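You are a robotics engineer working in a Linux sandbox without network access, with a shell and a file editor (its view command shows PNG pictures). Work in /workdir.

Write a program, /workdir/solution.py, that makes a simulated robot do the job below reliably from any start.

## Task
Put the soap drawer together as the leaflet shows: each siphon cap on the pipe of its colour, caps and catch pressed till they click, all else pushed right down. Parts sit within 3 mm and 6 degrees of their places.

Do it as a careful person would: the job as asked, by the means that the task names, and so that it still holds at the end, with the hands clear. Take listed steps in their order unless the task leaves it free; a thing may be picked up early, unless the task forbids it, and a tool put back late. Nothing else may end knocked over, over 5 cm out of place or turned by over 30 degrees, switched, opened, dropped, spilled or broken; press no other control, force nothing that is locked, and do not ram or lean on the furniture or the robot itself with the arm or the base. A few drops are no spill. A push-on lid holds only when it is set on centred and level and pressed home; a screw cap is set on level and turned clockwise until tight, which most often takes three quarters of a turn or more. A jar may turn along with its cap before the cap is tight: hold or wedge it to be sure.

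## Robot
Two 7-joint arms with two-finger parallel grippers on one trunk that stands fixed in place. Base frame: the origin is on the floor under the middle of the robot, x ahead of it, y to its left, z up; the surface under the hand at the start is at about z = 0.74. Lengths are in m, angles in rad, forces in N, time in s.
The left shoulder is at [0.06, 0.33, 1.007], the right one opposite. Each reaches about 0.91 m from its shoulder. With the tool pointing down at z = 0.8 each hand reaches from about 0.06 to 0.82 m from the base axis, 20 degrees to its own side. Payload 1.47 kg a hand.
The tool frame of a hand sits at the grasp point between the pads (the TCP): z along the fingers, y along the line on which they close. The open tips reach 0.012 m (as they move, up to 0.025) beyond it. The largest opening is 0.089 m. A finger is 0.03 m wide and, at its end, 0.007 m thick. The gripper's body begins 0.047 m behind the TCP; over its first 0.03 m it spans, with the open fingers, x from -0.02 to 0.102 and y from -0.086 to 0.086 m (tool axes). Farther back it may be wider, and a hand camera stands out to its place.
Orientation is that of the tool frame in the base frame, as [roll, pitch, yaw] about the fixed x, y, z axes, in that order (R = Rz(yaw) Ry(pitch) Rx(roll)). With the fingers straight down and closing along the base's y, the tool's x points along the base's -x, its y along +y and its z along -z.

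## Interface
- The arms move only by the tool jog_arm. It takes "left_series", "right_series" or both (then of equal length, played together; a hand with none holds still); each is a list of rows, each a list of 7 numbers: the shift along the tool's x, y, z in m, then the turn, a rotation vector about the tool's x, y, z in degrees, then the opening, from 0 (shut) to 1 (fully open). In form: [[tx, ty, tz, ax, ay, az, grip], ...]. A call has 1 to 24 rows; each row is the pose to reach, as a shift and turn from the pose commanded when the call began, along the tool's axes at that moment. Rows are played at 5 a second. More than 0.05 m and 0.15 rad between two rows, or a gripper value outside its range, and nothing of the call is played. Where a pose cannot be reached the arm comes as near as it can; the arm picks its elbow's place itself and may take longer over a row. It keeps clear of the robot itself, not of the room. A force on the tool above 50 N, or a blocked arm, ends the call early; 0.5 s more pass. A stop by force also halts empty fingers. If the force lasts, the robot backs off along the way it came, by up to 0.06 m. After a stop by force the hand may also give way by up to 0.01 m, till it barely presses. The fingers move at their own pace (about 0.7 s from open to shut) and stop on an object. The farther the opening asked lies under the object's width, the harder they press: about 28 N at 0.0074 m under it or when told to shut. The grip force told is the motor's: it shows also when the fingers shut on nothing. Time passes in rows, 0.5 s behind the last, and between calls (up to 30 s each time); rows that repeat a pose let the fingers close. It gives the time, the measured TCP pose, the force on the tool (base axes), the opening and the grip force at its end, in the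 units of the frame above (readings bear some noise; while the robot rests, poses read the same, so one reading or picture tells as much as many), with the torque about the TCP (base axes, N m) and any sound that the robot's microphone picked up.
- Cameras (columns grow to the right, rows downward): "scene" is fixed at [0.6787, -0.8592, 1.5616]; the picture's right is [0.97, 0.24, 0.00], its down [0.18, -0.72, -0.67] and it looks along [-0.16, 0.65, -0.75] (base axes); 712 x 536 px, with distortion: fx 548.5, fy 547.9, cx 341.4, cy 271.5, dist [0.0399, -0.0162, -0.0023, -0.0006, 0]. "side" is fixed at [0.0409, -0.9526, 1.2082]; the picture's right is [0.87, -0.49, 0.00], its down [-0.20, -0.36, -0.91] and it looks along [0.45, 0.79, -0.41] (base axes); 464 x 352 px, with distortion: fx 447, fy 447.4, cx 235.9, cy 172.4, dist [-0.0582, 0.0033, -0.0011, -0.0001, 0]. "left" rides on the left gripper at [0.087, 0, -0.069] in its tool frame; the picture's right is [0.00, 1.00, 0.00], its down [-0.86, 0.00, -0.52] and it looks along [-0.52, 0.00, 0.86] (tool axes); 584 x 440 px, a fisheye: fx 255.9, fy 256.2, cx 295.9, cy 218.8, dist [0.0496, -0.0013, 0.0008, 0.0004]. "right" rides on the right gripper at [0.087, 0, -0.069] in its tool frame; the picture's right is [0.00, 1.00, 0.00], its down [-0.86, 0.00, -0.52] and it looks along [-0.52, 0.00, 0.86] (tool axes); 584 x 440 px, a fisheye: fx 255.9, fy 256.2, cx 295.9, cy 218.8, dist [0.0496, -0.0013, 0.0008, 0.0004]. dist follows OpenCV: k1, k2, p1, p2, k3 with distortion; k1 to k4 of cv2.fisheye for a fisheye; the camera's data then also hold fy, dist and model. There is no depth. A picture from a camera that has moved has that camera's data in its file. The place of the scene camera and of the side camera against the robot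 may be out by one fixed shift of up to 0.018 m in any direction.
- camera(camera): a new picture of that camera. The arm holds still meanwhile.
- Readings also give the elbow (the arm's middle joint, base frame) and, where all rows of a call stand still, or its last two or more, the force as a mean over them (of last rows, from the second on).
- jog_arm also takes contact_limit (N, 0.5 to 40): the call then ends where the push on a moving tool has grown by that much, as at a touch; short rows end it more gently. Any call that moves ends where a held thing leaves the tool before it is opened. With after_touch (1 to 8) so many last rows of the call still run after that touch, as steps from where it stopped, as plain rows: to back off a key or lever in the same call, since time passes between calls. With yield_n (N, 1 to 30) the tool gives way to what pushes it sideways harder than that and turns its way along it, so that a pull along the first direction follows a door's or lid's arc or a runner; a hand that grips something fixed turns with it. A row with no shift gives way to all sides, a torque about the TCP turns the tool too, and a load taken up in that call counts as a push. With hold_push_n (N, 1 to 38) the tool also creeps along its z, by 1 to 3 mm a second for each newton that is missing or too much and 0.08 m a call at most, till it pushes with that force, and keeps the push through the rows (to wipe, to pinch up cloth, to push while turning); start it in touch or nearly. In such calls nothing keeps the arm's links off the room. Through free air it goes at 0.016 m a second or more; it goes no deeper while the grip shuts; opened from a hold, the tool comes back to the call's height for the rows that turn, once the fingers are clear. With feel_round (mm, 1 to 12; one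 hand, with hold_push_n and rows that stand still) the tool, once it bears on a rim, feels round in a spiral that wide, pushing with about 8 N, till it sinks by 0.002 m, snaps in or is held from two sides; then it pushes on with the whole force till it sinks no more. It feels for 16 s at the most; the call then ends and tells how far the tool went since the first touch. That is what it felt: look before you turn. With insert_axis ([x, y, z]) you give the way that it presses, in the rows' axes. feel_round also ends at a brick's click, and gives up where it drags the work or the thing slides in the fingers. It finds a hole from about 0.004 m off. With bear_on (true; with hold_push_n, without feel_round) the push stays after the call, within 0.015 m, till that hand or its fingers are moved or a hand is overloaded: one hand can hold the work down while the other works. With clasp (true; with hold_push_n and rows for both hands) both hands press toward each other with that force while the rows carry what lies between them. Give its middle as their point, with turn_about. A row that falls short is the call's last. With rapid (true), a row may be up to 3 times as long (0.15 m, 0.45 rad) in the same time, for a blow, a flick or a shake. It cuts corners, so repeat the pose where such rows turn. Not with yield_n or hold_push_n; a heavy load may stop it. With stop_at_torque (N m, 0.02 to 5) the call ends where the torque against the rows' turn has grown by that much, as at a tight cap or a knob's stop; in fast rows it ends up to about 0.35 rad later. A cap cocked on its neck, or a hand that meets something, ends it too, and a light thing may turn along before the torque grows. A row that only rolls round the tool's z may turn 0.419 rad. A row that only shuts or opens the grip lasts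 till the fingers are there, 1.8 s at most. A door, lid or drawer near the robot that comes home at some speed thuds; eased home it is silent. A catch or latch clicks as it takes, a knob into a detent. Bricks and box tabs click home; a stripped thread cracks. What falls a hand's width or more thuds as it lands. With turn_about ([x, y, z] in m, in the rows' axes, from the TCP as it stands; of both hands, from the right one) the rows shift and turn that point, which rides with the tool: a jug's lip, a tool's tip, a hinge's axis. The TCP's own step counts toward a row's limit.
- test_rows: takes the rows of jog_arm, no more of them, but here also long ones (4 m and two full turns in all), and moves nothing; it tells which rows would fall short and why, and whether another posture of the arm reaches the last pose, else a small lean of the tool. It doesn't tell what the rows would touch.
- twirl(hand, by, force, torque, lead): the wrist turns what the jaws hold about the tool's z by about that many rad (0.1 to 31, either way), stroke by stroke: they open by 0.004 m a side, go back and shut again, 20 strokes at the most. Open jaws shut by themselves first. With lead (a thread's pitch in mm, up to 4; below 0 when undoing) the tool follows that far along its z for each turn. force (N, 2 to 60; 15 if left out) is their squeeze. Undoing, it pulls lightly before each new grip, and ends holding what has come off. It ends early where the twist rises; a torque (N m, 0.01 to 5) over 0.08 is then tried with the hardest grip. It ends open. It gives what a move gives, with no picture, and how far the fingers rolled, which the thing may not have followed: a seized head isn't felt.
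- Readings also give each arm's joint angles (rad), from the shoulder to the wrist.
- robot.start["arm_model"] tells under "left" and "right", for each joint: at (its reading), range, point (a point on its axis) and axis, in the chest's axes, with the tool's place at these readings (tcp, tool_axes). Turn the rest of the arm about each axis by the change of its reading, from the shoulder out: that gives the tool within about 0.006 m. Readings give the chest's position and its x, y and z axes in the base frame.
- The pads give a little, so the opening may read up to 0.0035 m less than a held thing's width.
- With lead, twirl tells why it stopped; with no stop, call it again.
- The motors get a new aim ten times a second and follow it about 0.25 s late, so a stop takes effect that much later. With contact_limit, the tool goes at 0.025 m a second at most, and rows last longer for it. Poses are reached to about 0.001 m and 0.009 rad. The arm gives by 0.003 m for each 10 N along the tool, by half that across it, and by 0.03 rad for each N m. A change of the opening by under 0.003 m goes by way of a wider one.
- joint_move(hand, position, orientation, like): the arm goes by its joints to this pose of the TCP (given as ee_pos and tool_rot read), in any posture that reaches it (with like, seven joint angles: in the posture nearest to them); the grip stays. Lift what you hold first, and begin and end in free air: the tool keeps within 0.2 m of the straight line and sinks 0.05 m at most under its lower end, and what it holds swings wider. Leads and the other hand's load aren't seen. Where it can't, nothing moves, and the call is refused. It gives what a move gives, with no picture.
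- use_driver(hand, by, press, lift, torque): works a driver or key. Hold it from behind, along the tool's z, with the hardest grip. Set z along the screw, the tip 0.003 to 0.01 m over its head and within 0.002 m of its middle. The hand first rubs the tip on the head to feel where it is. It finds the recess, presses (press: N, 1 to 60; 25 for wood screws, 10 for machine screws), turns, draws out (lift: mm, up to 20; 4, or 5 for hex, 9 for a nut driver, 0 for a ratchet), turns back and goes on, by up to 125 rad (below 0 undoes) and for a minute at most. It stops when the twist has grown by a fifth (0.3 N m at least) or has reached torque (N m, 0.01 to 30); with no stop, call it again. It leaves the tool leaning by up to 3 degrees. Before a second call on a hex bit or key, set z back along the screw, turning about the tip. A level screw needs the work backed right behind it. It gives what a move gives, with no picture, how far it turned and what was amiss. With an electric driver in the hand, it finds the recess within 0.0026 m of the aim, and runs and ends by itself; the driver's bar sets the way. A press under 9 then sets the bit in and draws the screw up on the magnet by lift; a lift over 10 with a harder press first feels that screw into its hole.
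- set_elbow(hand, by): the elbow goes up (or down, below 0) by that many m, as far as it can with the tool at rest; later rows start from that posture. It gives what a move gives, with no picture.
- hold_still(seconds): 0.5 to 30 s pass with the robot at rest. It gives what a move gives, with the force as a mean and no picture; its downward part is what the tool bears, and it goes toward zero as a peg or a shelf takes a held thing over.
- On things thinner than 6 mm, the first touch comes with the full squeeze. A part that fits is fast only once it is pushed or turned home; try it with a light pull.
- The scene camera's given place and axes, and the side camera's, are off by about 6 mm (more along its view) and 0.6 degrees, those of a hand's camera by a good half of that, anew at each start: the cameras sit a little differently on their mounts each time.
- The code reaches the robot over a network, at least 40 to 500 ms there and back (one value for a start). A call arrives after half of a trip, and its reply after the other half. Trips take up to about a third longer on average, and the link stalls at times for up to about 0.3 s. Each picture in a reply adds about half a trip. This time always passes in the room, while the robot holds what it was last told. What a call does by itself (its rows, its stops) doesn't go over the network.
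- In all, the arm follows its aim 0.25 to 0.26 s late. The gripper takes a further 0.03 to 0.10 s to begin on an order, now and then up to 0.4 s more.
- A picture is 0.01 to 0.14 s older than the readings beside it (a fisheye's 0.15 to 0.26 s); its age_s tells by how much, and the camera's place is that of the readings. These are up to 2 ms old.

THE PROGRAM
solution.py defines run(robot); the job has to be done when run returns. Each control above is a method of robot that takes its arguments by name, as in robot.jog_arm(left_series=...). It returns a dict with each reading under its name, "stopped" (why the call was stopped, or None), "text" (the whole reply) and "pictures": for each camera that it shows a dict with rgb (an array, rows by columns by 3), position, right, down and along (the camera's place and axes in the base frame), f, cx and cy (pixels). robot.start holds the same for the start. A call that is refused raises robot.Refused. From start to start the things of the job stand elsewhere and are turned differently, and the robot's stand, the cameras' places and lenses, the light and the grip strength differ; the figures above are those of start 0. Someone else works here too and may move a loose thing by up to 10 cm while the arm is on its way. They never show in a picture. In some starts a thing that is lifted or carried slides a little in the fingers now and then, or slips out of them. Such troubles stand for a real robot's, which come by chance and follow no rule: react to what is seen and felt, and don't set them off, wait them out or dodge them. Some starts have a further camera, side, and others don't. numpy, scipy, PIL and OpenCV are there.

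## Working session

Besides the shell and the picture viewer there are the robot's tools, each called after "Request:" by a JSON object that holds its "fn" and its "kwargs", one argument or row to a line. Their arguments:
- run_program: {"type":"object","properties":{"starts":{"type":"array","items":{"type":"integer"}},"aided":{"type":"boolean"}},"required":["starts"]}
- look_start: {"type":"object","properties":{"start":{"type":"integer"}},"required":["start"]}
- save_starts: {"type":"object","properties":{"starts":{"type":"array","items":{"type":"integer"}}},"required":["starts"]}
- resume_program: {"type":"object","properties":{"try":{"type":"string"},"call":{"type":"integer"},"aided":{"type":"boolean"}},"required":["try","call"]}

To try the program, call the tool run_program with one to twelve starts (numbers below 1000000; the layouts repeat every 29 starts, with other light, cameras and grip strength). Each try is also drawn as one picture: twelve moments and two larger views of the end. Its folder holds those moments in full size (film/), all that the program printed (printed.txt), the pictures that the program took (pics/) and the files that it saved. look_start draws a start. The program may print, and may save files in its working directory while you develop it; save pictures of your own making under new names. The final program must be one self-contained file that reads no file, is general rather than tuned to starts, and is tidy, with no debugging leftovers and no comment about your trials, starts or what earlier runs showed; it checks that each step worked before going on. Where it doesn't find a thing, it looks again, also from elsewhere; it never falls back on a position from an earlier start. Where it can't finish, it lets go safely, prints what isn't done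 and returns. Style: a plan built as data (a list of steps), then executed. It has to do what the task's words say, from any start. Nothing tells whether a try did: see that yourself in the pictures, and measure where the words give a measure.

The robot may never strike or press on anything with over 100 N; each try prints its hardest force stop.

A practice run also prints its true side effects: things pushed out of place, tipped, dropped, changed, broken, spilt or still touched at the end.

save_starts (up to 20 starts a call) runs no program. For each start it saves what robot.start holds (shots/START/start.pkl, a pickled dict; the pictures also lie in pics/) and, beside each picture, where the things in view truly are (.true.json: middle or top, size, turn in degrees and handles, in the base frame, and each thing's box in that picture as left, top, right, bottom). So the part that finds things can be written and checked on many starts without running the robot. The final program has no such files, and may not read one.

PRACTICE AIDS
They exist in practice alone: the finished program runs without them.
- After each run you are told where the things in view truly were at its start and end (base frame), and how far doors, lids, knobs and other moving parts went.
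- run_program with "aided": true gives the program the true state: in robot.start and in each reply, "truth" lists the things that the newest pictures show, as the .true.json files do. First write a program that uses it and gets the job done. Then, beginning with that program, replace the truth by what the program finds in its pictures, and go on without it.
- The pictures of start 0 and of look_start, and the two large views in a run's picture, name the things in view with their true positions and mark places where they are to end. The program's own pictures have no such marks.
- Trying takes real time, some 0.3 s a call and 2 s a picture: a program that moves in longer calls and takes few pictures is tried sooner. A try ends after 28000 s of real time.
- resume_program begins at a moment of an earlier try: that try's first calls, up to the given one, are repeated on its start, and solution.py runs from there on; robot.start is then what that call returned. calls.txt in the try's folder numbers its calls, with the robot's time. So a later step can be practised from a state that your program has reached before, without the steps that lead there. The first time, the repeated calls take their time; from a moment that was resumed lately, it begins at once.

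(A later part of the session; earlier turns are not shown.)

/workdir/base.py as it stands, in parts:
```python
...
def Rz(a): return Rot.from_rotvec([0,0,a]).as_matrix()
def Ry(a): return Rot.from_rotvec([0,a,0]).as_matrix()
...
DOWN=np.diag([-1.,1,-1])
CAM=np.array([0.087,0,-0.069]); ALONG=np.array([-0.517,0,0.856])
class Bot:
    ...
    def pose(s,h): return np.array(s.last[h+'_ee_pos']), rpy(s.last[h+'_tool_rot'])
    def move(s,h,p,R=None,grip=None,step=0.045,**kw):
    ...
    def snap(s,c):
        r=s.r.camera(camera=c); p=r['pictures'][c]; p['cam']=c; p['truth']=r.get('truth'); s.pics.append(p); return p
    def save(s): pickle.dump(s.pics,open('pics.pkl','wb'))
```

View /workdir/v/a.png

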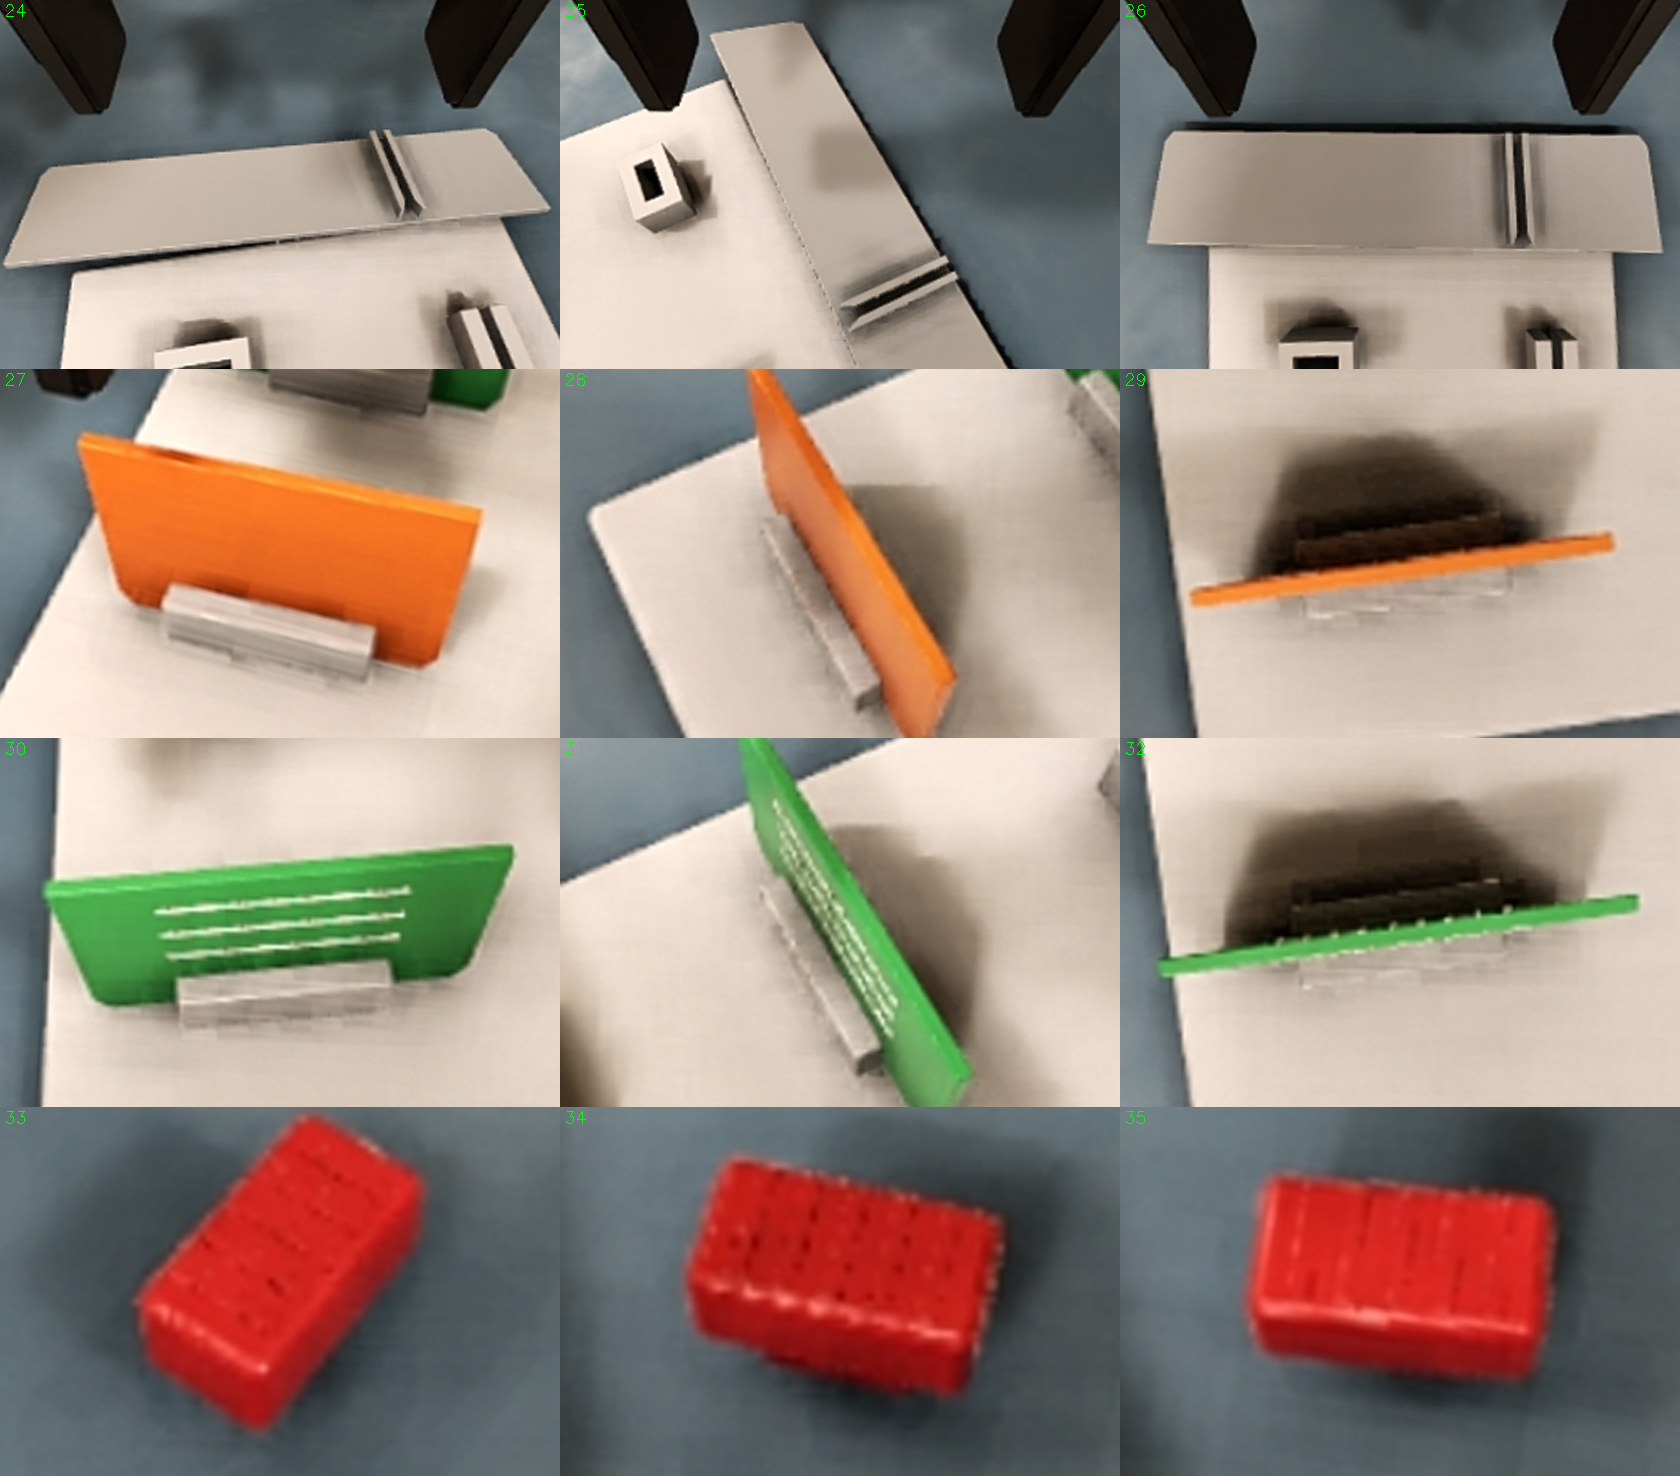

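View /workdir/v/b.png

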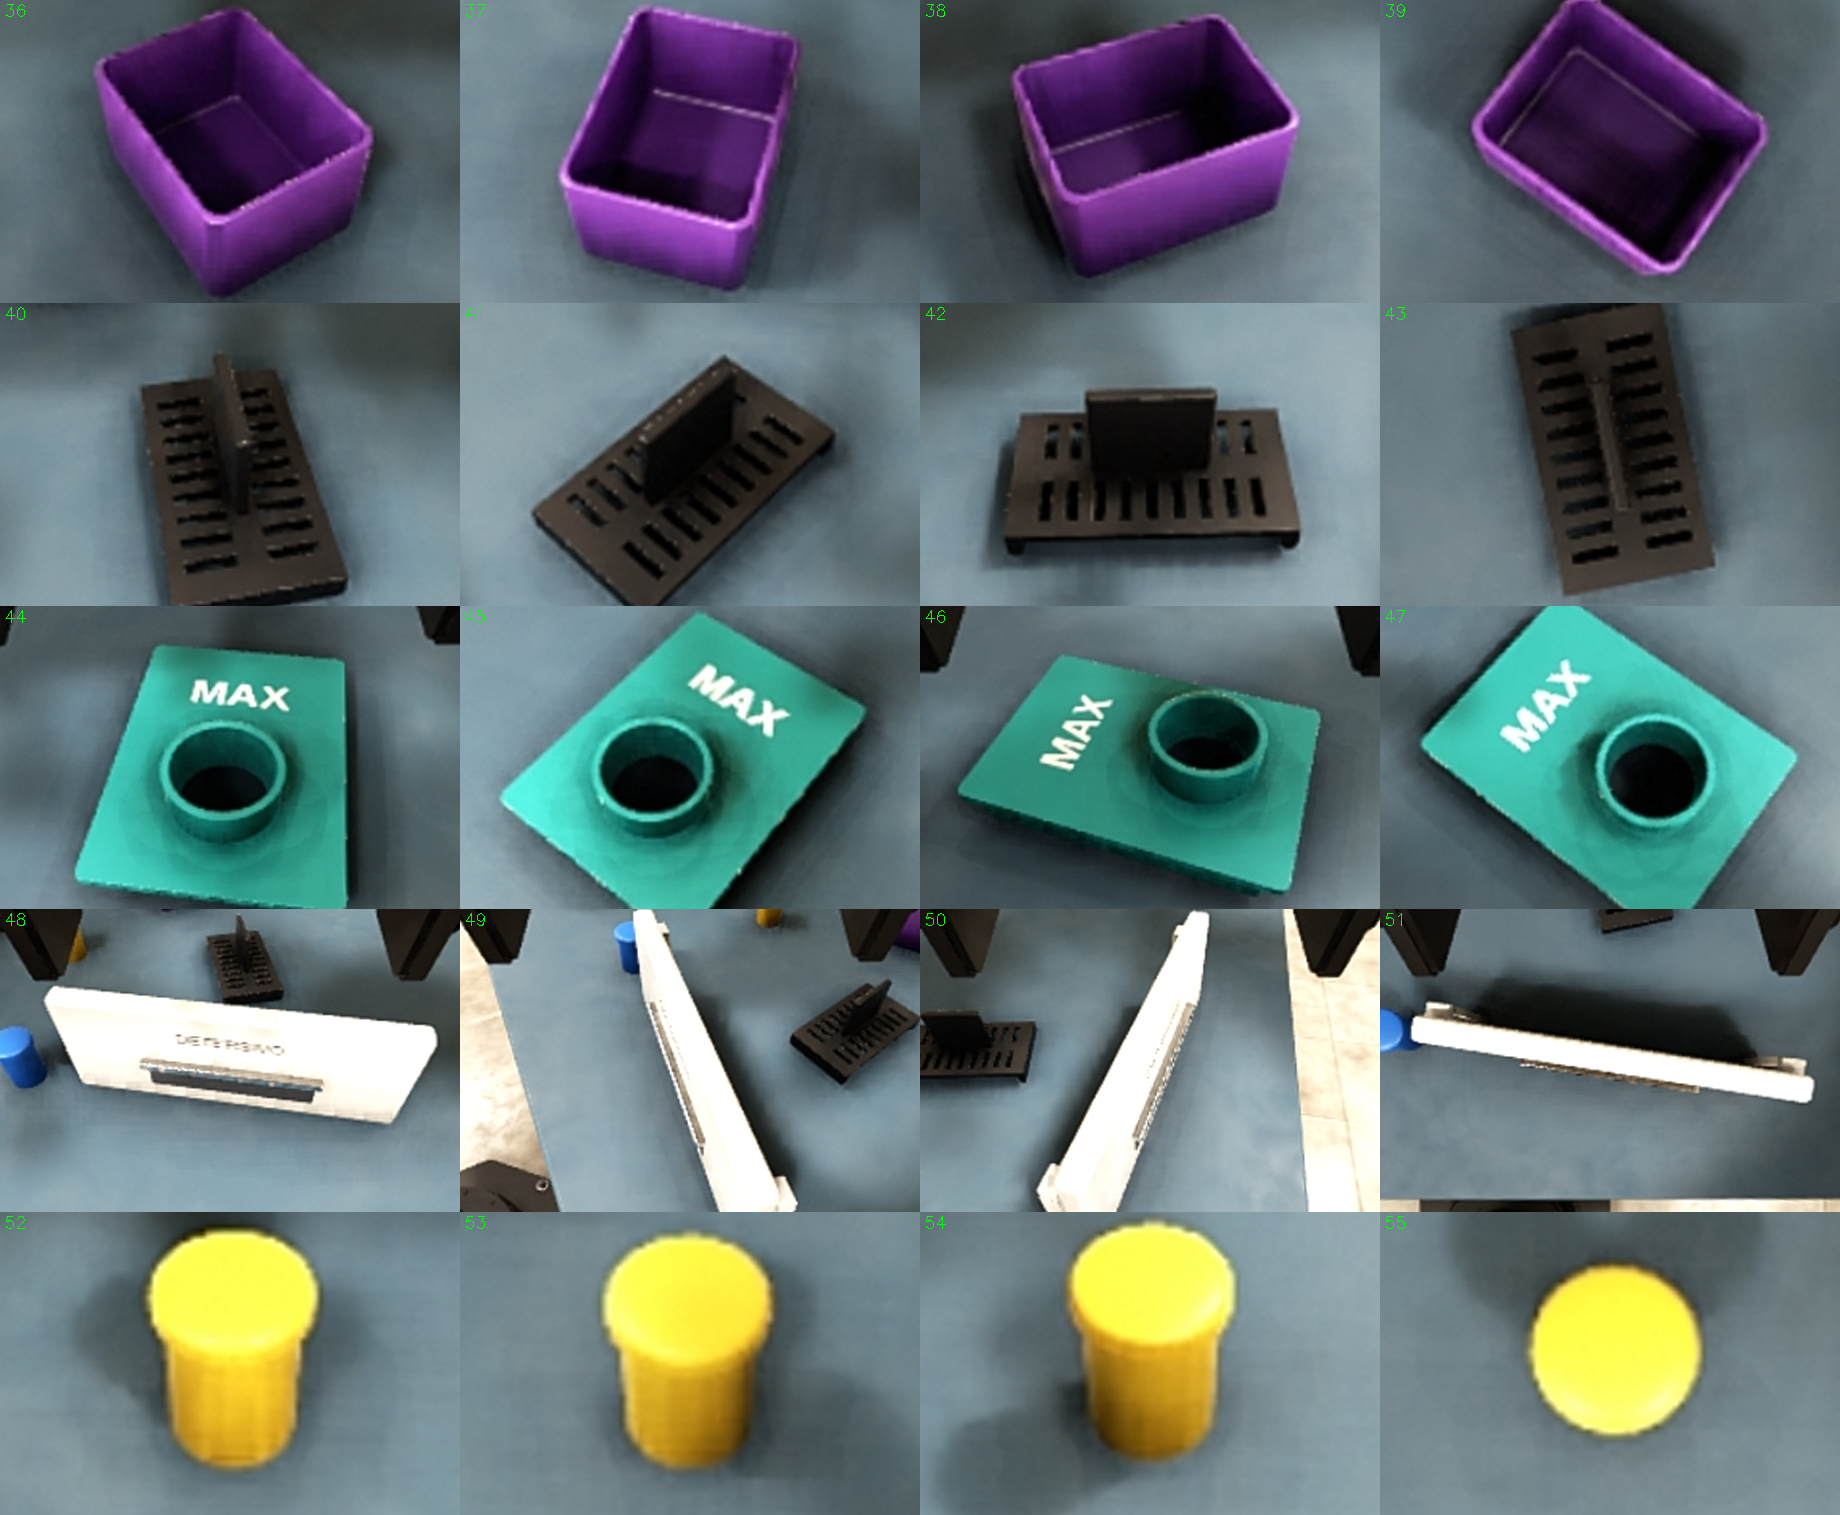

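```bash
cd /workdir; cat > kin.py <<'E'
import numpy as np
from scipy.spatial.transform import Rotation as Rot
def skew(v): return np.array([[0,-v[2],v[1]],[v[2],0,-v[0]],[-v[1],v[0],0.]])
class Arm:
    def __init__(s,st,h):
        m=st['arm_model'][h]; A=np.array(st['chest axes']).T; c=np.array(st['chest position'])
        s.at=np.array(m['at']); s.rng=np.array(m['range']); s.pt=np.array(m['point'])@A.T+c
        s.ax=np.array(m['axis'])@A.T; s.ax/=np.linalg.norm(s.ax,axis=1)[:,None]
        s.tcp=A@np.array(m['tcp'])+c; s.R=Rot.from_matrix(A@np.array(m['tool_axes']).T).as_matrix()
        s.K=[skew(a) for a in s.ax]; s.K2=[k@k for k in s.K]
    def fk(s,q):
        R=np.eye(3); t=np.zeros(3); P=[];W=[]
        for i in range(7):
            P.append(R@s.pt[i]+t); W.append(R@s.ax[i]); a=q[i]-s.at[i]
            Q=np.eye(3)+np.sin(a)*s.K[i]+(1-np.cos(a))*s.K2[i]
            t=t+R@(s.pt[i]-Q@s.pt[i]); R=R@Q
        return R@s.tcp+t,R@s.R,np.array(P),np.array(W)
    def ik(s,p,R,q,it=100):
        q=np.array(q,float)
        for _ in range(it):
            pp,RR,P,W=s.fk(q); e=np.r_[p-pp,0.3*Rot.from_matrix(R@RR.T).as_rotvec()]
            if np.linalg.norm(e)<1e-4: break
            J=np.vstack([np.cross(W,pp-P).T,0.3*W.T]); d=J.T@np.linalg.solve(J@J.T+1e-4*np.eye(6),e)
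            q=np.clip(q+d*min(1,0.3/np.abs(d).max()),s.rng[:,0],s.rng[:,1])
        return q,np.linalg.norm(e)
E
python3 -c "
from kin import *; import pickle
np.set_printoptions(precision=4,suppress=True)
st=pickle.load(open('shots/1/start.pkl','rb'))
for h in ('left','right'):
  a=Arm(st,h); p,R,P,W=a.fk(np.zeros(7)); print(p,R,P,W,sep='\n')
"
cat > exp.py <<'E'
def run(robot):
    b=Bot(robot); t0=time.time()
    def tm(s): print('T',s,round(time.time()-t0,1),b.last['time'],time.strftime('%H:%M:%S'))
    tm('start')
    b.move('left',[0.42,0.33,1.05]); b.move('right',[0.45,-0.15,0.95],DOWN); tm('moved')
    b.last=robot.hold_still(seconds=5); tm('still5')
    R=Rz(-1.2)@Ry(-0.9)@DOWN; tg=np.array([0.45,-0.15,1.0]); p=tg-R@ALONG*0.27-R@CAM
    b.last=robot.joint_move(hand='left',position=p.tolist(),orientation=Rot.from_matrix(R).as_euler('xyz').tolist()); tm('joint'); print(b.last['text'])
    for yaw in (-1.2+np.pi, -1.2+np.pi/2):
        R=Rz(yaw)@DOWN
        b.last=robot.joint_move(hand='right',position=[0.45,-0.15,0.95],orientation=Rot.from_matrix(R).as_euler('xyz').tolist()); tm('joint')
        b.cmd['right']=b.pose('right')
        for g in ((1,0.7,0.4,0.15,0) if yaw>1 else (0,1)):
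            b.move('right',[0.45,-0.15,0.95],R,grip=g); tm('grip'); 
            for c in (('left','right') if yaw>1 else ('left',)):
                p=b.snap(c); p['read']={k:v for k,v in b.last.items() if k not in('pictures','truth')}; tm('pic')
    print(robot.test_rows(right_series=[[-0.5,0,0,0,0,0,1]])); tm('test')
    b.snap('scene'); tm('scene')
    b.save()
E
cat base.py exp.py > solution.py
```

```text
[-0.0408  0.3301  1.8894]
[[-1.     -0.0005  0.0002]
 [ 0.0005 -1.      0.0001]
 [ 0.0002  0.0001  1.    ]]
[[ 0.0599  0.33    1.007 ]
 [ 0.0599  0.33    1.007 ]
 [ 0.06    0.33    1.3   ]
 [ 0.1125  0.33    1.3   ]
 [ 0.0351  0.3301  1.6426]
 [ 0.0351  0.3301  1.6426]
 [-0.0409  0.3301  1.7396]]
[[ 0.      0.     -1.    ]
 [ 0.0004  1.      0.    ]
 [-0.      0.     -1.    ]
 [ 0.0005  1.     -0.    ]
 [-0.0001 -0.     -1.    ]
 [ 0.0005  1.     -0.0001]
 [-0.0002 -0.0001 -1.    ]]
[-0.0411 -0.33    1.8893]
[[-1.     -0.0002 -0.0001]
 [ 0.0002 -1.     -0.    ]
 [-0.0001 -0.      1.    ]]
[[ 0.0597 -0.33    1.007 ]
 [ 0.0597 -0.33    1.007 ]
 [ 0.0597 -0.3301  1.3   ]
 [ 0.1122 -0.33    1.3   ]
 [ 0.0347 -0.33    1.6425]
 [ 0.0347 -0.33    1.6425]
 [-0.0412 -0.33    1.7395]]
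[[ 0.      0.      1.    ]
 [ 0.0003  1.      0.    ]
 [-0.     -0.      1.    ]
 [ 0.0003  1.     -0.    ]
 [-0.0001  0.      1.    ]
 [ 0.0002  1.      0.    ]
 [-0.0001 -0.      1.    ]]
```

Request:
{"fn": "run_program", "kwargs": {
  "starts": [1,3,4,5,6,7]
}}

```text
start 1: the program ran to its end; ended at 35 s after 27 calls; force stops 0; side effects: none; picture: runs/005_start1/film.png
truly, at the start (base frame, m): soap drawer shell middle [0.515, 0.066, 0.766], turned -99.0 degrees; long grey divider middle [0.617, 0.317, 0.752], turned -175.0 degrees; short orange divider middle [0.385, 0.32, 0.772], turned -83.0 degrees; green liquid gate middle [0.464, 0.33, 0.77], turned -83.0 degrees; purple gel cup middle [0.638, -0.173, 0.758], turned -57.0 degrees; black powder sieve middle [0.514, -0.24, 0.76], turned -168.0 degrees; teal softener cover middle [0.69, -0.353, 0.754], turned -99.0 degrees; white front panel middle [0.398, -0.232, 0.774], turned -99.0 degrees; blue siphon cap middle [0.413, -0.108, 0.756], turned 41.0 degrees; yellow siphon cap middle [0.537, -0.104, 0.756], turned -133.0 degrees; red release catch middle [0.679, 0.067, 0.754], turned 145.0 degrees; grey draining rack middle [0.473, 0.296, 0.752], turned -83.0 degrees; soap drawer leaflet middle [0.867, 0.061, 0.873], turned -89.0 degrees
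truly, at the end (base frame, m): soap drawer shell middle [0.515, 0.066, 0.766], turned -99.0 degrees; long grey divider middle [0.617, 0.317, 0.752], turned -175.0 degrees; short orange divider middle [0.385, 0.32, 0.772], turned -83.0 degrees; green liquid gate middle [0.464, 0.33, 0.77], turned -83.0 degrees; purple gel cup middle [0.638, -0.173, 0.758], turned -57.0 degrees; black powder sieve middle [0.514, -0.24, 0.76], turned -168.0 degrees; teal softener cover middle [0.69, -0.353, 0.754], turned -99.0 degrees; white front panel middle [0.398, -0.232, 0.774], turned -99.0 degrees; blue siphon cap middle [0.413, -0.108, 0.756], turned 41.0 degrees; yellow siphon cap middle [0.537, -0.104, 0.756], turned -133.0 degrees; red release catch middle [0.679, 0.067, 0.754], turned 145.0 degrees; grey draining rack middle [0.473, 0.296, 0.752], turned -83.0 degrees
T start 0.0 0.0 17:54:05
T moved 2.9 3.0 17:54:08
T still5 7.0 8.8 17:54:12
T joint 13.4 14.5 17:54:18
time: 14.5
left_ee_pos: [0.3928, -0.001, 1.0594]
left_tool_rot: [-3.136, 0.897, 1.944]
left_force: [1.0, 0.2, -0.1]
left_moment: [0.01, 0.03, -0.04]
left_opening: 0.089
left_grip_force: 0.1
left_joint angles: [0.258, -0.504, 0.377, 2.508, 1.236, 0.623, 1.723]
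left_elbow: [-0.0397, 0.3377, 1.2864]
right_ee_pos: [0.4497, -0.1511, 0.9527]
right_tool_rot: [3.142, 0.0, -3.142]
right_force: [0.5, 1.4, -0.9]
right_moment: [-0.01, 0.01, -0.01]
right_opening: 0.0889
right_grip_force: 0.1
right_joint angles: [0.993, -0.138, -0.541, 2.213, -0.082, 1.049, -2.644]
right_elbow: [0.0809, -0.3414, 1.3014]
chest position: [-0.0001, -0.0, 1.007]
chest axes: [[1.0, 0.0, -0.0001], [0.0, 1.0, 0.0], [0.0001, 0.0, 1.0]]
T joint 19.5 19.4 17:54:24
T grip 20.5 20.4 17:54:25
T pic 24.2 20.4 17:54:29
T pic 27.4 20.4 17:54:32
T grip 28.8 22.4 17:54:34
T pic 31.2 22.4 17:54:36
T pic 33.8 22.4 17:54:39
T grip 35.1 24.3 17:54:40
T pic 38.0 24.3 17:54:43
T pic 40.8 24.3 17:54:46
T grip 42.0 26.2 17:54:47
T pic 46.0 26.2 17:54:51
T pic 48.7 26.2 17:54:53
T grip 50.4 28.2 17:54:55
T pic 53.2 28.2 17:54:58
T pic 55.7 28.2 17:55:00
T joint 57.8 31.4 17:55:03
T grip 60.1 32.4 17:55:05
T pic 62.7 32.4 17:55:07
T grip 63.8 34.3 17:55:09
T pic 66.2 34.3 17:55:11
{'stopped': None, 'text': 'right hand would fall short: row 1 (row 1: the arm is stretched; short by 0.235 m and 0.0 rad; no clear posture reaches the last pose from here)', 'right hand would fall short': 'row 1 (row 1: the arm is stretched; short by 0.235 m and 0.0 rad; no clear posture reaches the last pose from here)', 'pictures': {}}
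T test 67.1 34.3 17:55:12
T scene 69.8 34.3 17:55:15

start 3: the program ran to its end; ended at 32 s after 27 calls; force stops 0; side effects: none; picture: runs/005_start3/film.png
truly, at the start (base frame, m): soap drawer shell middle [0.683, -0.05, 0.766], turned -90.0 degrees; long grey divider middle [0.6, 0.131, 0.758], turned 12.0 degrees; short orange divider middle [0.603, 0.224, 0.772], turned -77.0 degrees; green liquid gate middle [0.681, 0.242, 0.77], turned -77.0 degrees; purple gel cup middle [0.513, -0.022, 0.758], turned 79.0 degrees; black powder sieve middle [0.841, -0.12, 0.76], turned -76.0 degrees; teal softener cover middle [0.664, -0.399, 0.754], turned 73.0 degrees; white front panel middle [0.576, -0.274, 0.774], turned -6.0 degrees; blue siphon cap middle [0.52, -0.181, 0.756], turned -60.0 degrees; yellow siphon cap middle [0.738, -0.245, 0.756], turned -44.0 degrees; red release catch middle [0.83, 0.01, 0.754], turned -26.0 degrees; grey draining rack middle [0.694, 0.209, 0.752], turned -77.0 degrees
truly, at the end (base frame, m): soap drawer shell middle [0.683, -0.05, 0.766], turned -90.0 degrees; long grey divider middle [0.6, 0.131, 0.758], turned 12.0 degrees; short orange divider middle [0.603, 0.224, 0.772], turned -77.0 degrees; green liquid gate middle [0.681, 0.242, 0.77], turned -77.0 degrees; purple gel cup middle [0.513, -0.022, 0.758], turned 79.0 degrees; black powder sieve middle [0.841, -0.12, 0.76], turned -76.0 degrees; teal softener cover middle [0.664, -0.399, 0.754], turned 73.0 degrees; white front panel middle [0.576, -0.274, 0.774], turned -6.0 degrees; blue siphon cap middle [0.52, -0.181, 0.756], turned -60.0 degrees; yellow siphon cap middle [0.738, -0.245, 0.756], turned -44.0 degrees; red release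 catch middle [0.83, 0.01, 0.754], turned -26.0 degrees
T start 0.0 0.0 17:54:05
T moved 4.0 3.6 17:54:09
T still5 8.1 9.2 17:54:13
T joint 16.2 15.8 17:54:21
time: 15.8
left_ee_pos: [0.3926, -0.0014, 1.06]
left_tool_rot: [3.14, 0.899, 1.941]
left_force: [0.0, 0.2, 0.8]
left_moment: [-0.02, -0.03, -0.01]
left_opening: 0.0885
left_grip_force: 0.0
left_joint angles: [0.271, -0.504, 0.372, 2.51, 1.237, 0.613, 1.721]
left_elbow: [-0.0393, 0.34, 1.2881]
right_ee_pos: [0.45, -0.1502, 0.9491]
right_tool_rot: [3.141, 0.002, 3.139]
right_force: [-0.2, 0.9, -0.3]
right_moment: [0.01, 0.03, -0.02]
right_opening: 0.0889
right_grip_force: 0.1
right_joint angles: [1.56, -0.244, -1.066, 2.213, -0.246, 1.059, -2.512]
right_elbow: [0.1034, -0.378, 1.2983]
chest position: [-0.0001, 0.0, 1.0069]
chest axes: [[1.0, 0.0, 0.0], [0.0, 1.0, 0.0], [0.0, 0.0, 1.0]]
T joint 22.1 20.5 17:54:27
T grip 23.0 21.3 17:54:28
T pic 27.2 21.3 17:54:32
T pic 29.6 21.3 17:54:34
T grip 30.9 22.8 17:54:35
T pic 33.1 22.8 17:54:38
T pic 35.9 22.8 17:54:41
T grip 37.2 24.1 17:54:42
T pic 39.2 24.1 17:54:44
T pic 42.0 24.1 17:54:47
T grip 43.1 25.5 17:54:48
T pic 46.0 25.5 17:54:51
T pic 48.7 25.5 17:54:53
T grip 50.0 26.8 17:54:55
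T pic 53.5 26.8 17:54:58
T pic 55.9 26.8 17:55:01
T joint 58.7 29.6 17:55:03
T grip 59.7 30.4 17:55:04
T pic 62.0 30.4 17:55:07
T grip 63.5 31.9 17:55:08
T pic 66.6 31.9 17:55:11
{'stopped': None, 'text': 'right hand would fall short: row 1 (row 1: the arm is stretched; short by 0.237 m and 0.0 rad; no clear posture reaches the last pose from here)', 'right hand would fall short': 'row 1 (row 1: the arm is stretched; short by 0.237 m and 0.0 rad; no clear posture reaches the last pose from here)', 'pictures': {}}
T test 67.5 31.9 17:55:12
T scene 69.9 31.9 17:55:15

start 4: the program ran to its end; ended at 41 s after 27 calls; force stops 0; side effects: none; picture: runs/005_start4/film.png
truly, at the start (base frame, m): soap drawer shell middle [0.599, -0.065, 0.766], turned -95.0 degrees; long grey divider middle [0.423, 0.196, 0.75], turned -175.0 degrees; short orange divider middle [0.487, 0.254, 0.772], turned -91.0 degrees; green liquid gate middle [0.567, 0.252, 0.77], turned -91.0 degrees; purple gel cup middle [0.72, -0.208, 0.758], turned 83.0 degrees; black powder sieve middle [0.601, -0.233, 0.76], turned 54.0 degrees; teal softener cover middle [0.555, -0.401, 0.754], turned 162.0 degrees; white front panel middle [0.437, -0.416, 0.774], turned 104.0 degrees; blue siphon cap middle [0.452, -0.054, 0.756], turned -177.0 degrees; yellow siphon cap middle [0.485, -0.278, 0.756], turned 133.0 degrees; red release catch middle [0.615, 0.23, 0.762], turned -48.0 degrees; grey draining rack middle [0.571, 0.217, 0.752], turned -91.0 degrees
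truly, at the end (base frame, m): soap drawer shell middle [0.599, -0.065, 0.766], turned -95.0 degrees; long grey divider middle [0.423, 0.196, 0.75], turned -175.0 degrees; short orange divider middle [0.487, 0.254, 0.772], turned -91.0 degrees; green liquid gate middle [0.567, 0.252, 0.77], turned -91.0 degrees; purple gel cup middle [0.72, -0.208, 0.758], turned 83.0 degrees; black powder sieve middle [0.601, -0.233, 0.76], turned 54.0 degrees; teal softener cover middle [0.555, -0.401, 0.754], turned 162.0 degrees; white front panel middle [0.437, -0.416, 0.774], turned 104.0 degrees; blue siphon cap middle [0.452, -0.054, 0.756], turned -177.0 degrees; yellow siphon cap middle [0.485, -0.278, 0.756], turned 133.0 degrees; red release catch middle [0.615, 0.23, 0.762], turned -48.0 degrees; grey draining rack middle [0.571, 0.217, 0.752], turned -91.0 degrees
T start 0.0 0.0 17:54:05
T moved 3.7 3.3 17:54:09
T still5 8.7 9.1 17:54:14
T joint 15.0 15.2 17:54:20
time: 15.2
left_ee_pos: [0.3925, -0.001, 1.0594]
left_tool_rot: [3.141, 0.902, 1.942]
left_force: [-0.6, 0.1, -0.6]
left_moment: [0.02, 0.01, 0.0]
left_opening: 0.0888
left_grip_force: 0.1
left_joint angles: [0.248, -0.508, 0.389, 2.512, 1.255, 0.623, 1.707]
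left_elbow: [-0.0427, 0.3348, 1.287]
right_ee_pos: [0.4498, -0.1503, 0.9496]
right_tool_rot: [-3.142, 0.0, 3.14]
right_force: [0.2, 0.3, -0.4]
right_moment: [0.0, 0.0, 0.0]
right_opening: 0.0888
right_grip_force: 0.1
right_joint angles: [1.569, -0.25, -1.073, 2.213, -0.251, 1.063, -2.508]
right_elbow: [0.1058, -0.379, 1.2941]
chest position: [-0.0001, 0.0001, 1.0072]
chest axes: [[1.0, 0.0, 0.0], [0.0, 1.0, 0.0], [0.0, 0.0, 1.0]]
T joint 21.0 20.2 17:54:26
T grip 22.3 21.2 17:54:28
T pic 26.6 21.2 17:54:32
T pic 29.9 21.2 17:54:35
T grip 31.9 23.8 17:54:37
T pic 34.4 23.8 17:54:40
T pic 37.7 23.8 17:54:43
T grip 39.2 26.5 17:54:45
T pic 42.8 26.5 17:54:48
T pic 45.7 26.5 17:54:51
T grip 47.4 29.0 17:54:53
T pic 49.7 29.0 17:54:55
T pic 52.6 29.0 17:54:58
T grip 54.0 31.3 17:54:59
T pic 56.3 31.3 17:55:02
T pic 59.3 31.3 17:55:05
T joint 63.6 35.2 17:55:09
T grip 65.0 36.3 17:55:10
T pic 67.4 36.3 17:55:13
T grip 70.7 38.9 17:55:16
T pic 73.5 38.9 17:55:19
{'stopped': None, 'text': 'right hand would fall short: row 1 (row 1: the arm is stretched; short by 0.235 m and 0.0 rad; no clear posture reaches the last pose from here)', 'right hand would fall short': 'row 1 (row 1: the arm is stretched; short by 0.235 m and 0.0 rad; no clear posture reaches the last pose from here)', 'pictures': {}}
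T test 74.4 38.9 17:55:20
T scene 76.8 38.9 17:55:22

start 5: the program ran to its end; ended at 30 s after 27 calls; force stops 0; side effects: none; picture: runs/005_start5/film.png
truly, at the start (base frame, m): soap drawer shell middle [0.525, -0.007, 0.766], turned -93.0 degrees; long grey divider middle [0.687, 0.14, 0.747], turned -82.0 degrees; short orange divider middle [0.397, 0.242, 0.772], turned -69.0 degrees; green liquid gate middle [0.471, 0.27, 0.77], turned -69.0 degrees; purple gel cup middle [0.822, -0.264, 0.758], turned 86.0 degrees; black powder sieve middle [0.643, -0.235, 0.76], turned -168.0 degrees; teal softener cover middle [0.449, -0.323, 0.754], turned 111.0 degrees; white front panel middle [0.581, -0.161, 0.774], turned 7.0 degrees; blue siphon cap middle [0.392, -0.134, 0.756], turned 66.0 degrees; yellow siphon cap middle [0.554, -0.227, 0.756], turned -13.0 degrees; red release catch middle [0.71, 0.314, 0.754], turned 3.0 degrees; grey draining rack middle [0.489, 0.24, 0.752], turned -69.0 degrees
truly, at the end (base frame, m): soap drawer shell middle [0.525, -0.007, 0.766], turned -93.0 degrees; long grey divider middle [0.687, 0.14, 0.747], turned -82.0 degrees; short orange divider middle [0.397, 0.242, 0.772], turned -69.0 degrees; green liquid gate middle [0.471, 0.27, 0.77], turned -69.0 degrees; purple gel cup middle [0.822, -0.264, 0.758], turned 86.0 degrees; black powder sieve middle [0.643, -0.235, 0.76], turned -168.0 degrees; teal softener cover middle [0.449, -0.323, 0.754], turned 111.0 degrees; white front panel middle [0.581, -0.161, 0.774], turned 7.0 degrees; blue siphon cap middle [0.392, -0.134, 0.756], turned 66.0 degrees; yellow siphon cap middle [0.554, -0.227, 0.756], turned -13.0 degrees; red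 release catch middle [0.71, 0.314, 0.754], turned 3.0 degrees; grey draining rack middle [0.489, 0.24, 0.752], turned -69.0 degrees
T start 0.0 0.0 17:54:52
T moved 3.6 3.0 17:54:56
T still5 8.4 8.6 17:55:00
T joint 14.5 14.6 17:55:07
time: 14.6
left_ee_pos: [0.3926, -0.0012, 1.0595]
left_tool_rot: [3.14, 0.897, 1.939]
left_force: [-0.4, -0.5, 0.4]
left_moment: [-0.01, 0.02, -0.02]
left_opening: 0.0888
left_grip_force: 0.1
left_joint angles: [0.234, -0.51, 0.4, 2.508, 1.246, 0.632, 1.716]
left_elbow: [-0.043, 0.332, 1.2888]
right_ee_pos: [0.4501, -0.1493, 0.949]
right_tool_rot: [-3.141, 0.0, 3.14]
right_force: [0.6, -0.5, -1.0]
right_moment: [0.02, 0.01, 0.02]
right_opening: 0.0889
right_grip_force: 0.1
right_joint angles: [-1.306, 0.45, 1.871, 2.196, -0.476, 1.136, -2.328]
right_elbow: [0.1394, -0.425, 1.278]
chest position: [0.0, -0.0001, 1.0069]
chest axes: [[1.0, 0.0, 0.0], [0.0, 1.0, 0.0], [0.0, 0.0, 1.0]]
T joint 19.3 19.1 17:55:11
T grip 20.1 19.8 17:55:12
T pic 23.3 19.8 17:55:15
T pic 25.9 19.8 17:55:18
T grip 27.4 21.3 17:55:19
T pic 29.5 21.3 17:55:22
T pic 31.5 21.3 17:55:24
T grip 32.7 22.5 17:55:25
T pic 34.6 22.5 17:55:27
T pic 36.8 22.5 17:55:29
T grip 38.0 23.9 17:55:30
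T pic 40.1 23.9 17:55:32
T pic 42.1 23.9 17:55:34
T grip 43.6 25.2 17:55:36
T pic 46.5 25.2 17:55:39
T pic 48.7 25.2 17:55:41
T joint 51.2 27.8 17:55:43
T grip 51.9 28.6 17:55:44
T pic 53.9 28.6 17:55:46
T grip 55.3 30.1 17:55:47
T pic 57.4 30.1 17:55:49
{'stopped': None, 'text': 'right hand would fall short: row 1 (row 1: the arm is stretched; short by 0.237 m and 0.0 rad; no clear posture reaches the last pose from here)', 'right hand would fall short': 'row 1 (row 1: the arm is stretched; short by 0.237 m and 0.0 rad; no clear posture reaches the last pose from here)', 'pictures': {}}
T test 58.5 30.1 17:55:50
T scene 60.5 30.1 17:55:52

start 6: the program ran to its end; ended at 29 s after 27 calls; force stops 0; side effects: none; picture: runs/005_start6/film.png
truly, at the start (base frame, m): soap drawer shell middle [0.54, 0.046, 0.766], turned -89.0 degrees; long grey divider middle [0.684, 0.295, 0.747], turned 83.0 degrees; short orange divider middle [0.4, 0.34, 0.772], turned -101.0 degrees; green liquid gate middle [0.479, 0.325, 0.77], turned -101.0 degrees; purple gel cup middle [0.521, -0.187, 0.758], turned -11.0 degrees; black powder sieve middle [0.64, -0.246, 0.76], turned -36.0 degrees; teal softener cover middle [0.484, -0.296, 0.754], turned 0.0 degrees; white front panel middle [0.329, -0.054, 0.774], turned -93.0 degrees; blue siphon cap middle [0.488, -0.079, 0.756], turned 7.0 degrees; yellow siphon cap middle [0.381, -0.074, 0.756], turned 166.0 degrees; red release catch middle [0.528, 0.238, 0.762], turned -168.0 degrees; grey draining rack middle [0.477, 0.289, 0.752], turned -101.0 degrees; soap drawer leaflet middle [0.848, 0.122, 0.873], turned -89.0 degrees
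truly, at the end (base frame, m): soap drawer shell middle [0.54, 0.046, 0.766], turned -89.0 degrees; long grey divider middle [0.684, 0.295, 0.747], turned 83.0 degrees; short orange divider middle [0.4, 0.34, 0.772], turned -101.0 degrees; green liquid gate middle [0.479, 0.325, 0.77], turned -101.0 degrees; purple gel cup middle [0.521, -0.187, 0.758], turned -11.0 degrees; black powder sieve middle [0.64, -0.246, 0.76], turned -36.0 degrees; teal softener cover middle [0.484, -0.296, 0.754], turned 0.0 degrees; white front panel middle [0.329, -0.054, 0.774], turned -93.0 degrees; blue siphon cap middle [0.488, -0.079, 0.756], turned 7.0 degrees; yellow siphon cap middle [0.381, -0.074, 0.756], turned 166.0 degrees; red release catch middle [0.528, 0.238, 0.762], turned -168.0 degrees; grey draining rack middle [0.477, 0.289, 0.752], turned -101.0 degrees
T start 0.0 0.0 17:54:04
T moved 3.6 2.9 17:54:07
T still5 8.9 8.4 17:54:13
T joint 15.2 14.4 17:54:19
time: 14.4
left_ee_pos: [0.3918, -0.0011, 1.0599]
left_tool_rot: [-3.14, 0.901, 1.943]
left_force: [0.7, -0.4, -0.4]
left_moment: [-0.01, -0.01, -0.02]
left_opening: 0.0886
left_grip_force: 0.1
left_joint angles: [0.237, -0.513, 0.396, 2.512, 1.253, 0.632, 1.712]
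left_elbow: [-0.0411, 0.3353, 1.287]
right_ee_pos: [0.4494, -0.1508, 0.951]
right_tool_rot: [3.142, 0.002, 3.14]
right_force: [-0.5, -0.2, 0.0]
right_moment: [0.01, -0.02, -0.03]
right_opening: 0.0888
right_grip_force: 0.1
right_joint angles: [1.555, -0.251, -1.059, 2.211, -0.251, 1.068, -2.508]
right_elbow: [0.1064, -0.3779, 1.2973]
chest position: [0.0, 0.0, 1.0069]
chest axes: [[1.0, 0.0, 0.0], [0.0, 1.0, 0.0], [0.0, 0.0, 1.0]]
T joint 20.2 19.1 17:54:24
T grip 21.1 19.8 17:54:25
T pic 24.7 19.8 17:54:29
T pic 27.7 19.8 17:54:32
T grip 28.8 21.1 17:54:33
T pic 31.3 21.1 17:54:35
T pic 33.3 21.1 17:54:37
T grip 34.4 22.3 17:54:38
T pic 36.8 22.3 17:54:41
T pic 39.5 22.3 17:54:43
T grip 40.4 23.4 17:54:44
T pic 43.0 23.4 17:54:47
T pic 45.0 23.4 17:54:49
T grip 46.2 24.5 17:54:50
T pic 48.5 24.5 17:54:52
T pic 50.3 24.5 17:54:54
T joint 53.2 27.0 17:54:57
T grip 55.0 27.8 17:54:59
T pic 57.1 27.8 17:55:01
T grip 58.3 29.2 17:55:02
T pic 60.5 29.2 17:55:04
{'stopped': None, 'text': 'right hand would fall short: row 1 (row 1: the arm is stretched; short by 0.236 m and 0.0 rad; no clear posture reaches the last pose from here)', 'right hand would fall short': 'row 1 (row 1: the arm is stretched; short by 0.236 m and 0.0 rad; no clear posture reaches the last pose from here)', 'pictures': {}}
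T test 61.0 29.2 17:55:05
T scene 63.5 29.2 17:55:07

start 7: the program ran to its end; ended at 33 s after 27 calls; force stops 0; side effects: none; picture: runs/005_start7/film.png
truly, at the start (base frame, m): soap drawer shell middle [0.579, -0.066, 0.766], turned -90.0 degrees; long grey divider middle [0.645, 0.214, 0.754], turned -155.0 degrees; short orange divider middle [0.498, 0.218, 0.772], turned -68.0 degrees; green liquid gate middle [0.567, 0.261, 0.77], turned -68.0 degrees; purple gel cup middle [0.719, -0.313, 0.758], turned -74.0 degrees; black powder sieve middle [0.739, -0.072, 0.76], turned -77.0 degrees; teal softener cover middle [0.545, -0.35, 0.754], turned 99.0 degrees; white front panel middle [0.41, -0.39, 0.774], turned -101.0 degrees; blue siphon cap middle [0.406, -0.135, 0.756], turned -172.0 degrees; yellow siphon cap middle [0.547, -0.221, 0.756], turned -88.0 degrees; red release catch middle [0.702, 0.13, 0.754], turned -72.0 degrees; grey draining rack middle [0.59, 0.216, 0.752], turned -68.0 degrees
truly, at the end (base frame, m): soap drawer shell middle [0.579, -0.066, 0.766], turned -90.0 degrees; long grey divider middle [0.645, 0.214, 0.754], turned -155.0 degrees; short orange divider middle [0.498, 0.218, 0.772], turned -68.0 degrees; green liquid gate middle [0.567, 0.261, 0.77], turned -68.0 degrees; purple gel cup middle [0.719, -0.313, 0.758], turned -74.0 degrees; black powder sieve middle [0.739, -0.072, 0.76], turned -77.0 degrees; teal softener cover middle [0.545, -0.35, 0.754], turned 99.0 degrees; white front panel middle [0.41, -0.39, 0.774], turned -101.0 degrees; blue siphon cap middle [0.406, -0.135, 0.756], turned -172.0 degrees; yellow siphon cap middle [0.547, -0.221, 0.756], turned -88.0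 degrees; red release catch middle [0.702, 0.13, 0.754], turned -72.0 degrees; grey draining rack middle [0.59, 0.216, 0.752], turned -68.0 degrees
T start 0.0 0.0 17:54:57
T moved 3.5 3.4 17:55:00
T still5 8.3 9.1 17:55:05
T joint 15.5 15.1 17:55:12
time: 15.1
left_ee_pos: [0.3919, -0.0008, 1.0597]
left_tool_rot: [3.141, 0.902, 1.941]
left_force: [0.6, 0.8, 0.2]
left_moment: [-0.03, 0.03, -0.02]
left_opening: 0.0891
left_grip_force: 0.1
left_joint angles: [0.251, -0.511, 0.386, 2.512, 1.25, 0.625, 1.71]
left_elbow: [-0.0433, 0.3353, 1.2864]
right_ee_pos: [0.4521, -0.1516, 0.9494]
right_tool_rot: [3.142, 0.002, 3.14]
right_force: [-1.2, 0.1, 0.7]
right_moment: [-0.05, 0.03, 0.02]
right_opening: 0.0887
right_grip_force: 0.1
right_joint angles: [1.908, -0.564, -1.302, 2.18, -0.588, 1.194, -2.248]
right_elbow: [0.1549, -0.451, 1.2617]
chest position: [-0.0, 0.0, 1.0071]
chest axes: [[1.0, 0.0, 0.0], [0.0, 1.0, 0.0], [0.0, 0.0, 1.0]]
T joint 21.7 20.2 17:55:19
T grip 23.6 21.0 17:55:20
T pic 26.1 21.0 17:55:23
T pic 29.0 21.0 17:55:26
T grip 30.3 22.6 17:55:27
T pic 32.6 22.6 17:55:29
T pic 35.1 22.6 17:55:32
T grip 36.5 24.1 17:55:33
T pic 38.6 24.1 17:55:35
T pic 40.8 24.1 17:55:38
T grip 41.9 25.5 17:55:39
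T pic 44.7 25.5 17:55:42
T pic 46.9 25.5 17:55:44
T grip 48.0 27.0 17:55:45
T pic 50.4 27.0 17:55:47
T pic 52.6 27.0 17:55:49
T joint 55.7 30.1 17:55:53
T grip 56.6 31.0 17:55:53
T pic 59.7 31.0 17:55:57
T grip 61.2 32.6 17:55:58
T pic 63.6 32.6 17:56:00
{'stopped': None, 'text': 'right hand would fall short: row 1 (row 1: the arm is stretched; short by 0.236 m and 0.0 rad; no clear posture reaches the last pose from here)', 'right hand would fall short': 'row 1 (row 1: the arm is stretched; short by 0.236 m and 0.0 rad; no clear posture reaches the last pose from here)', 'pictures': {}}
T test 64.3 32.6 17:56:01
T scene 66.5 32.6 17:56:03
```

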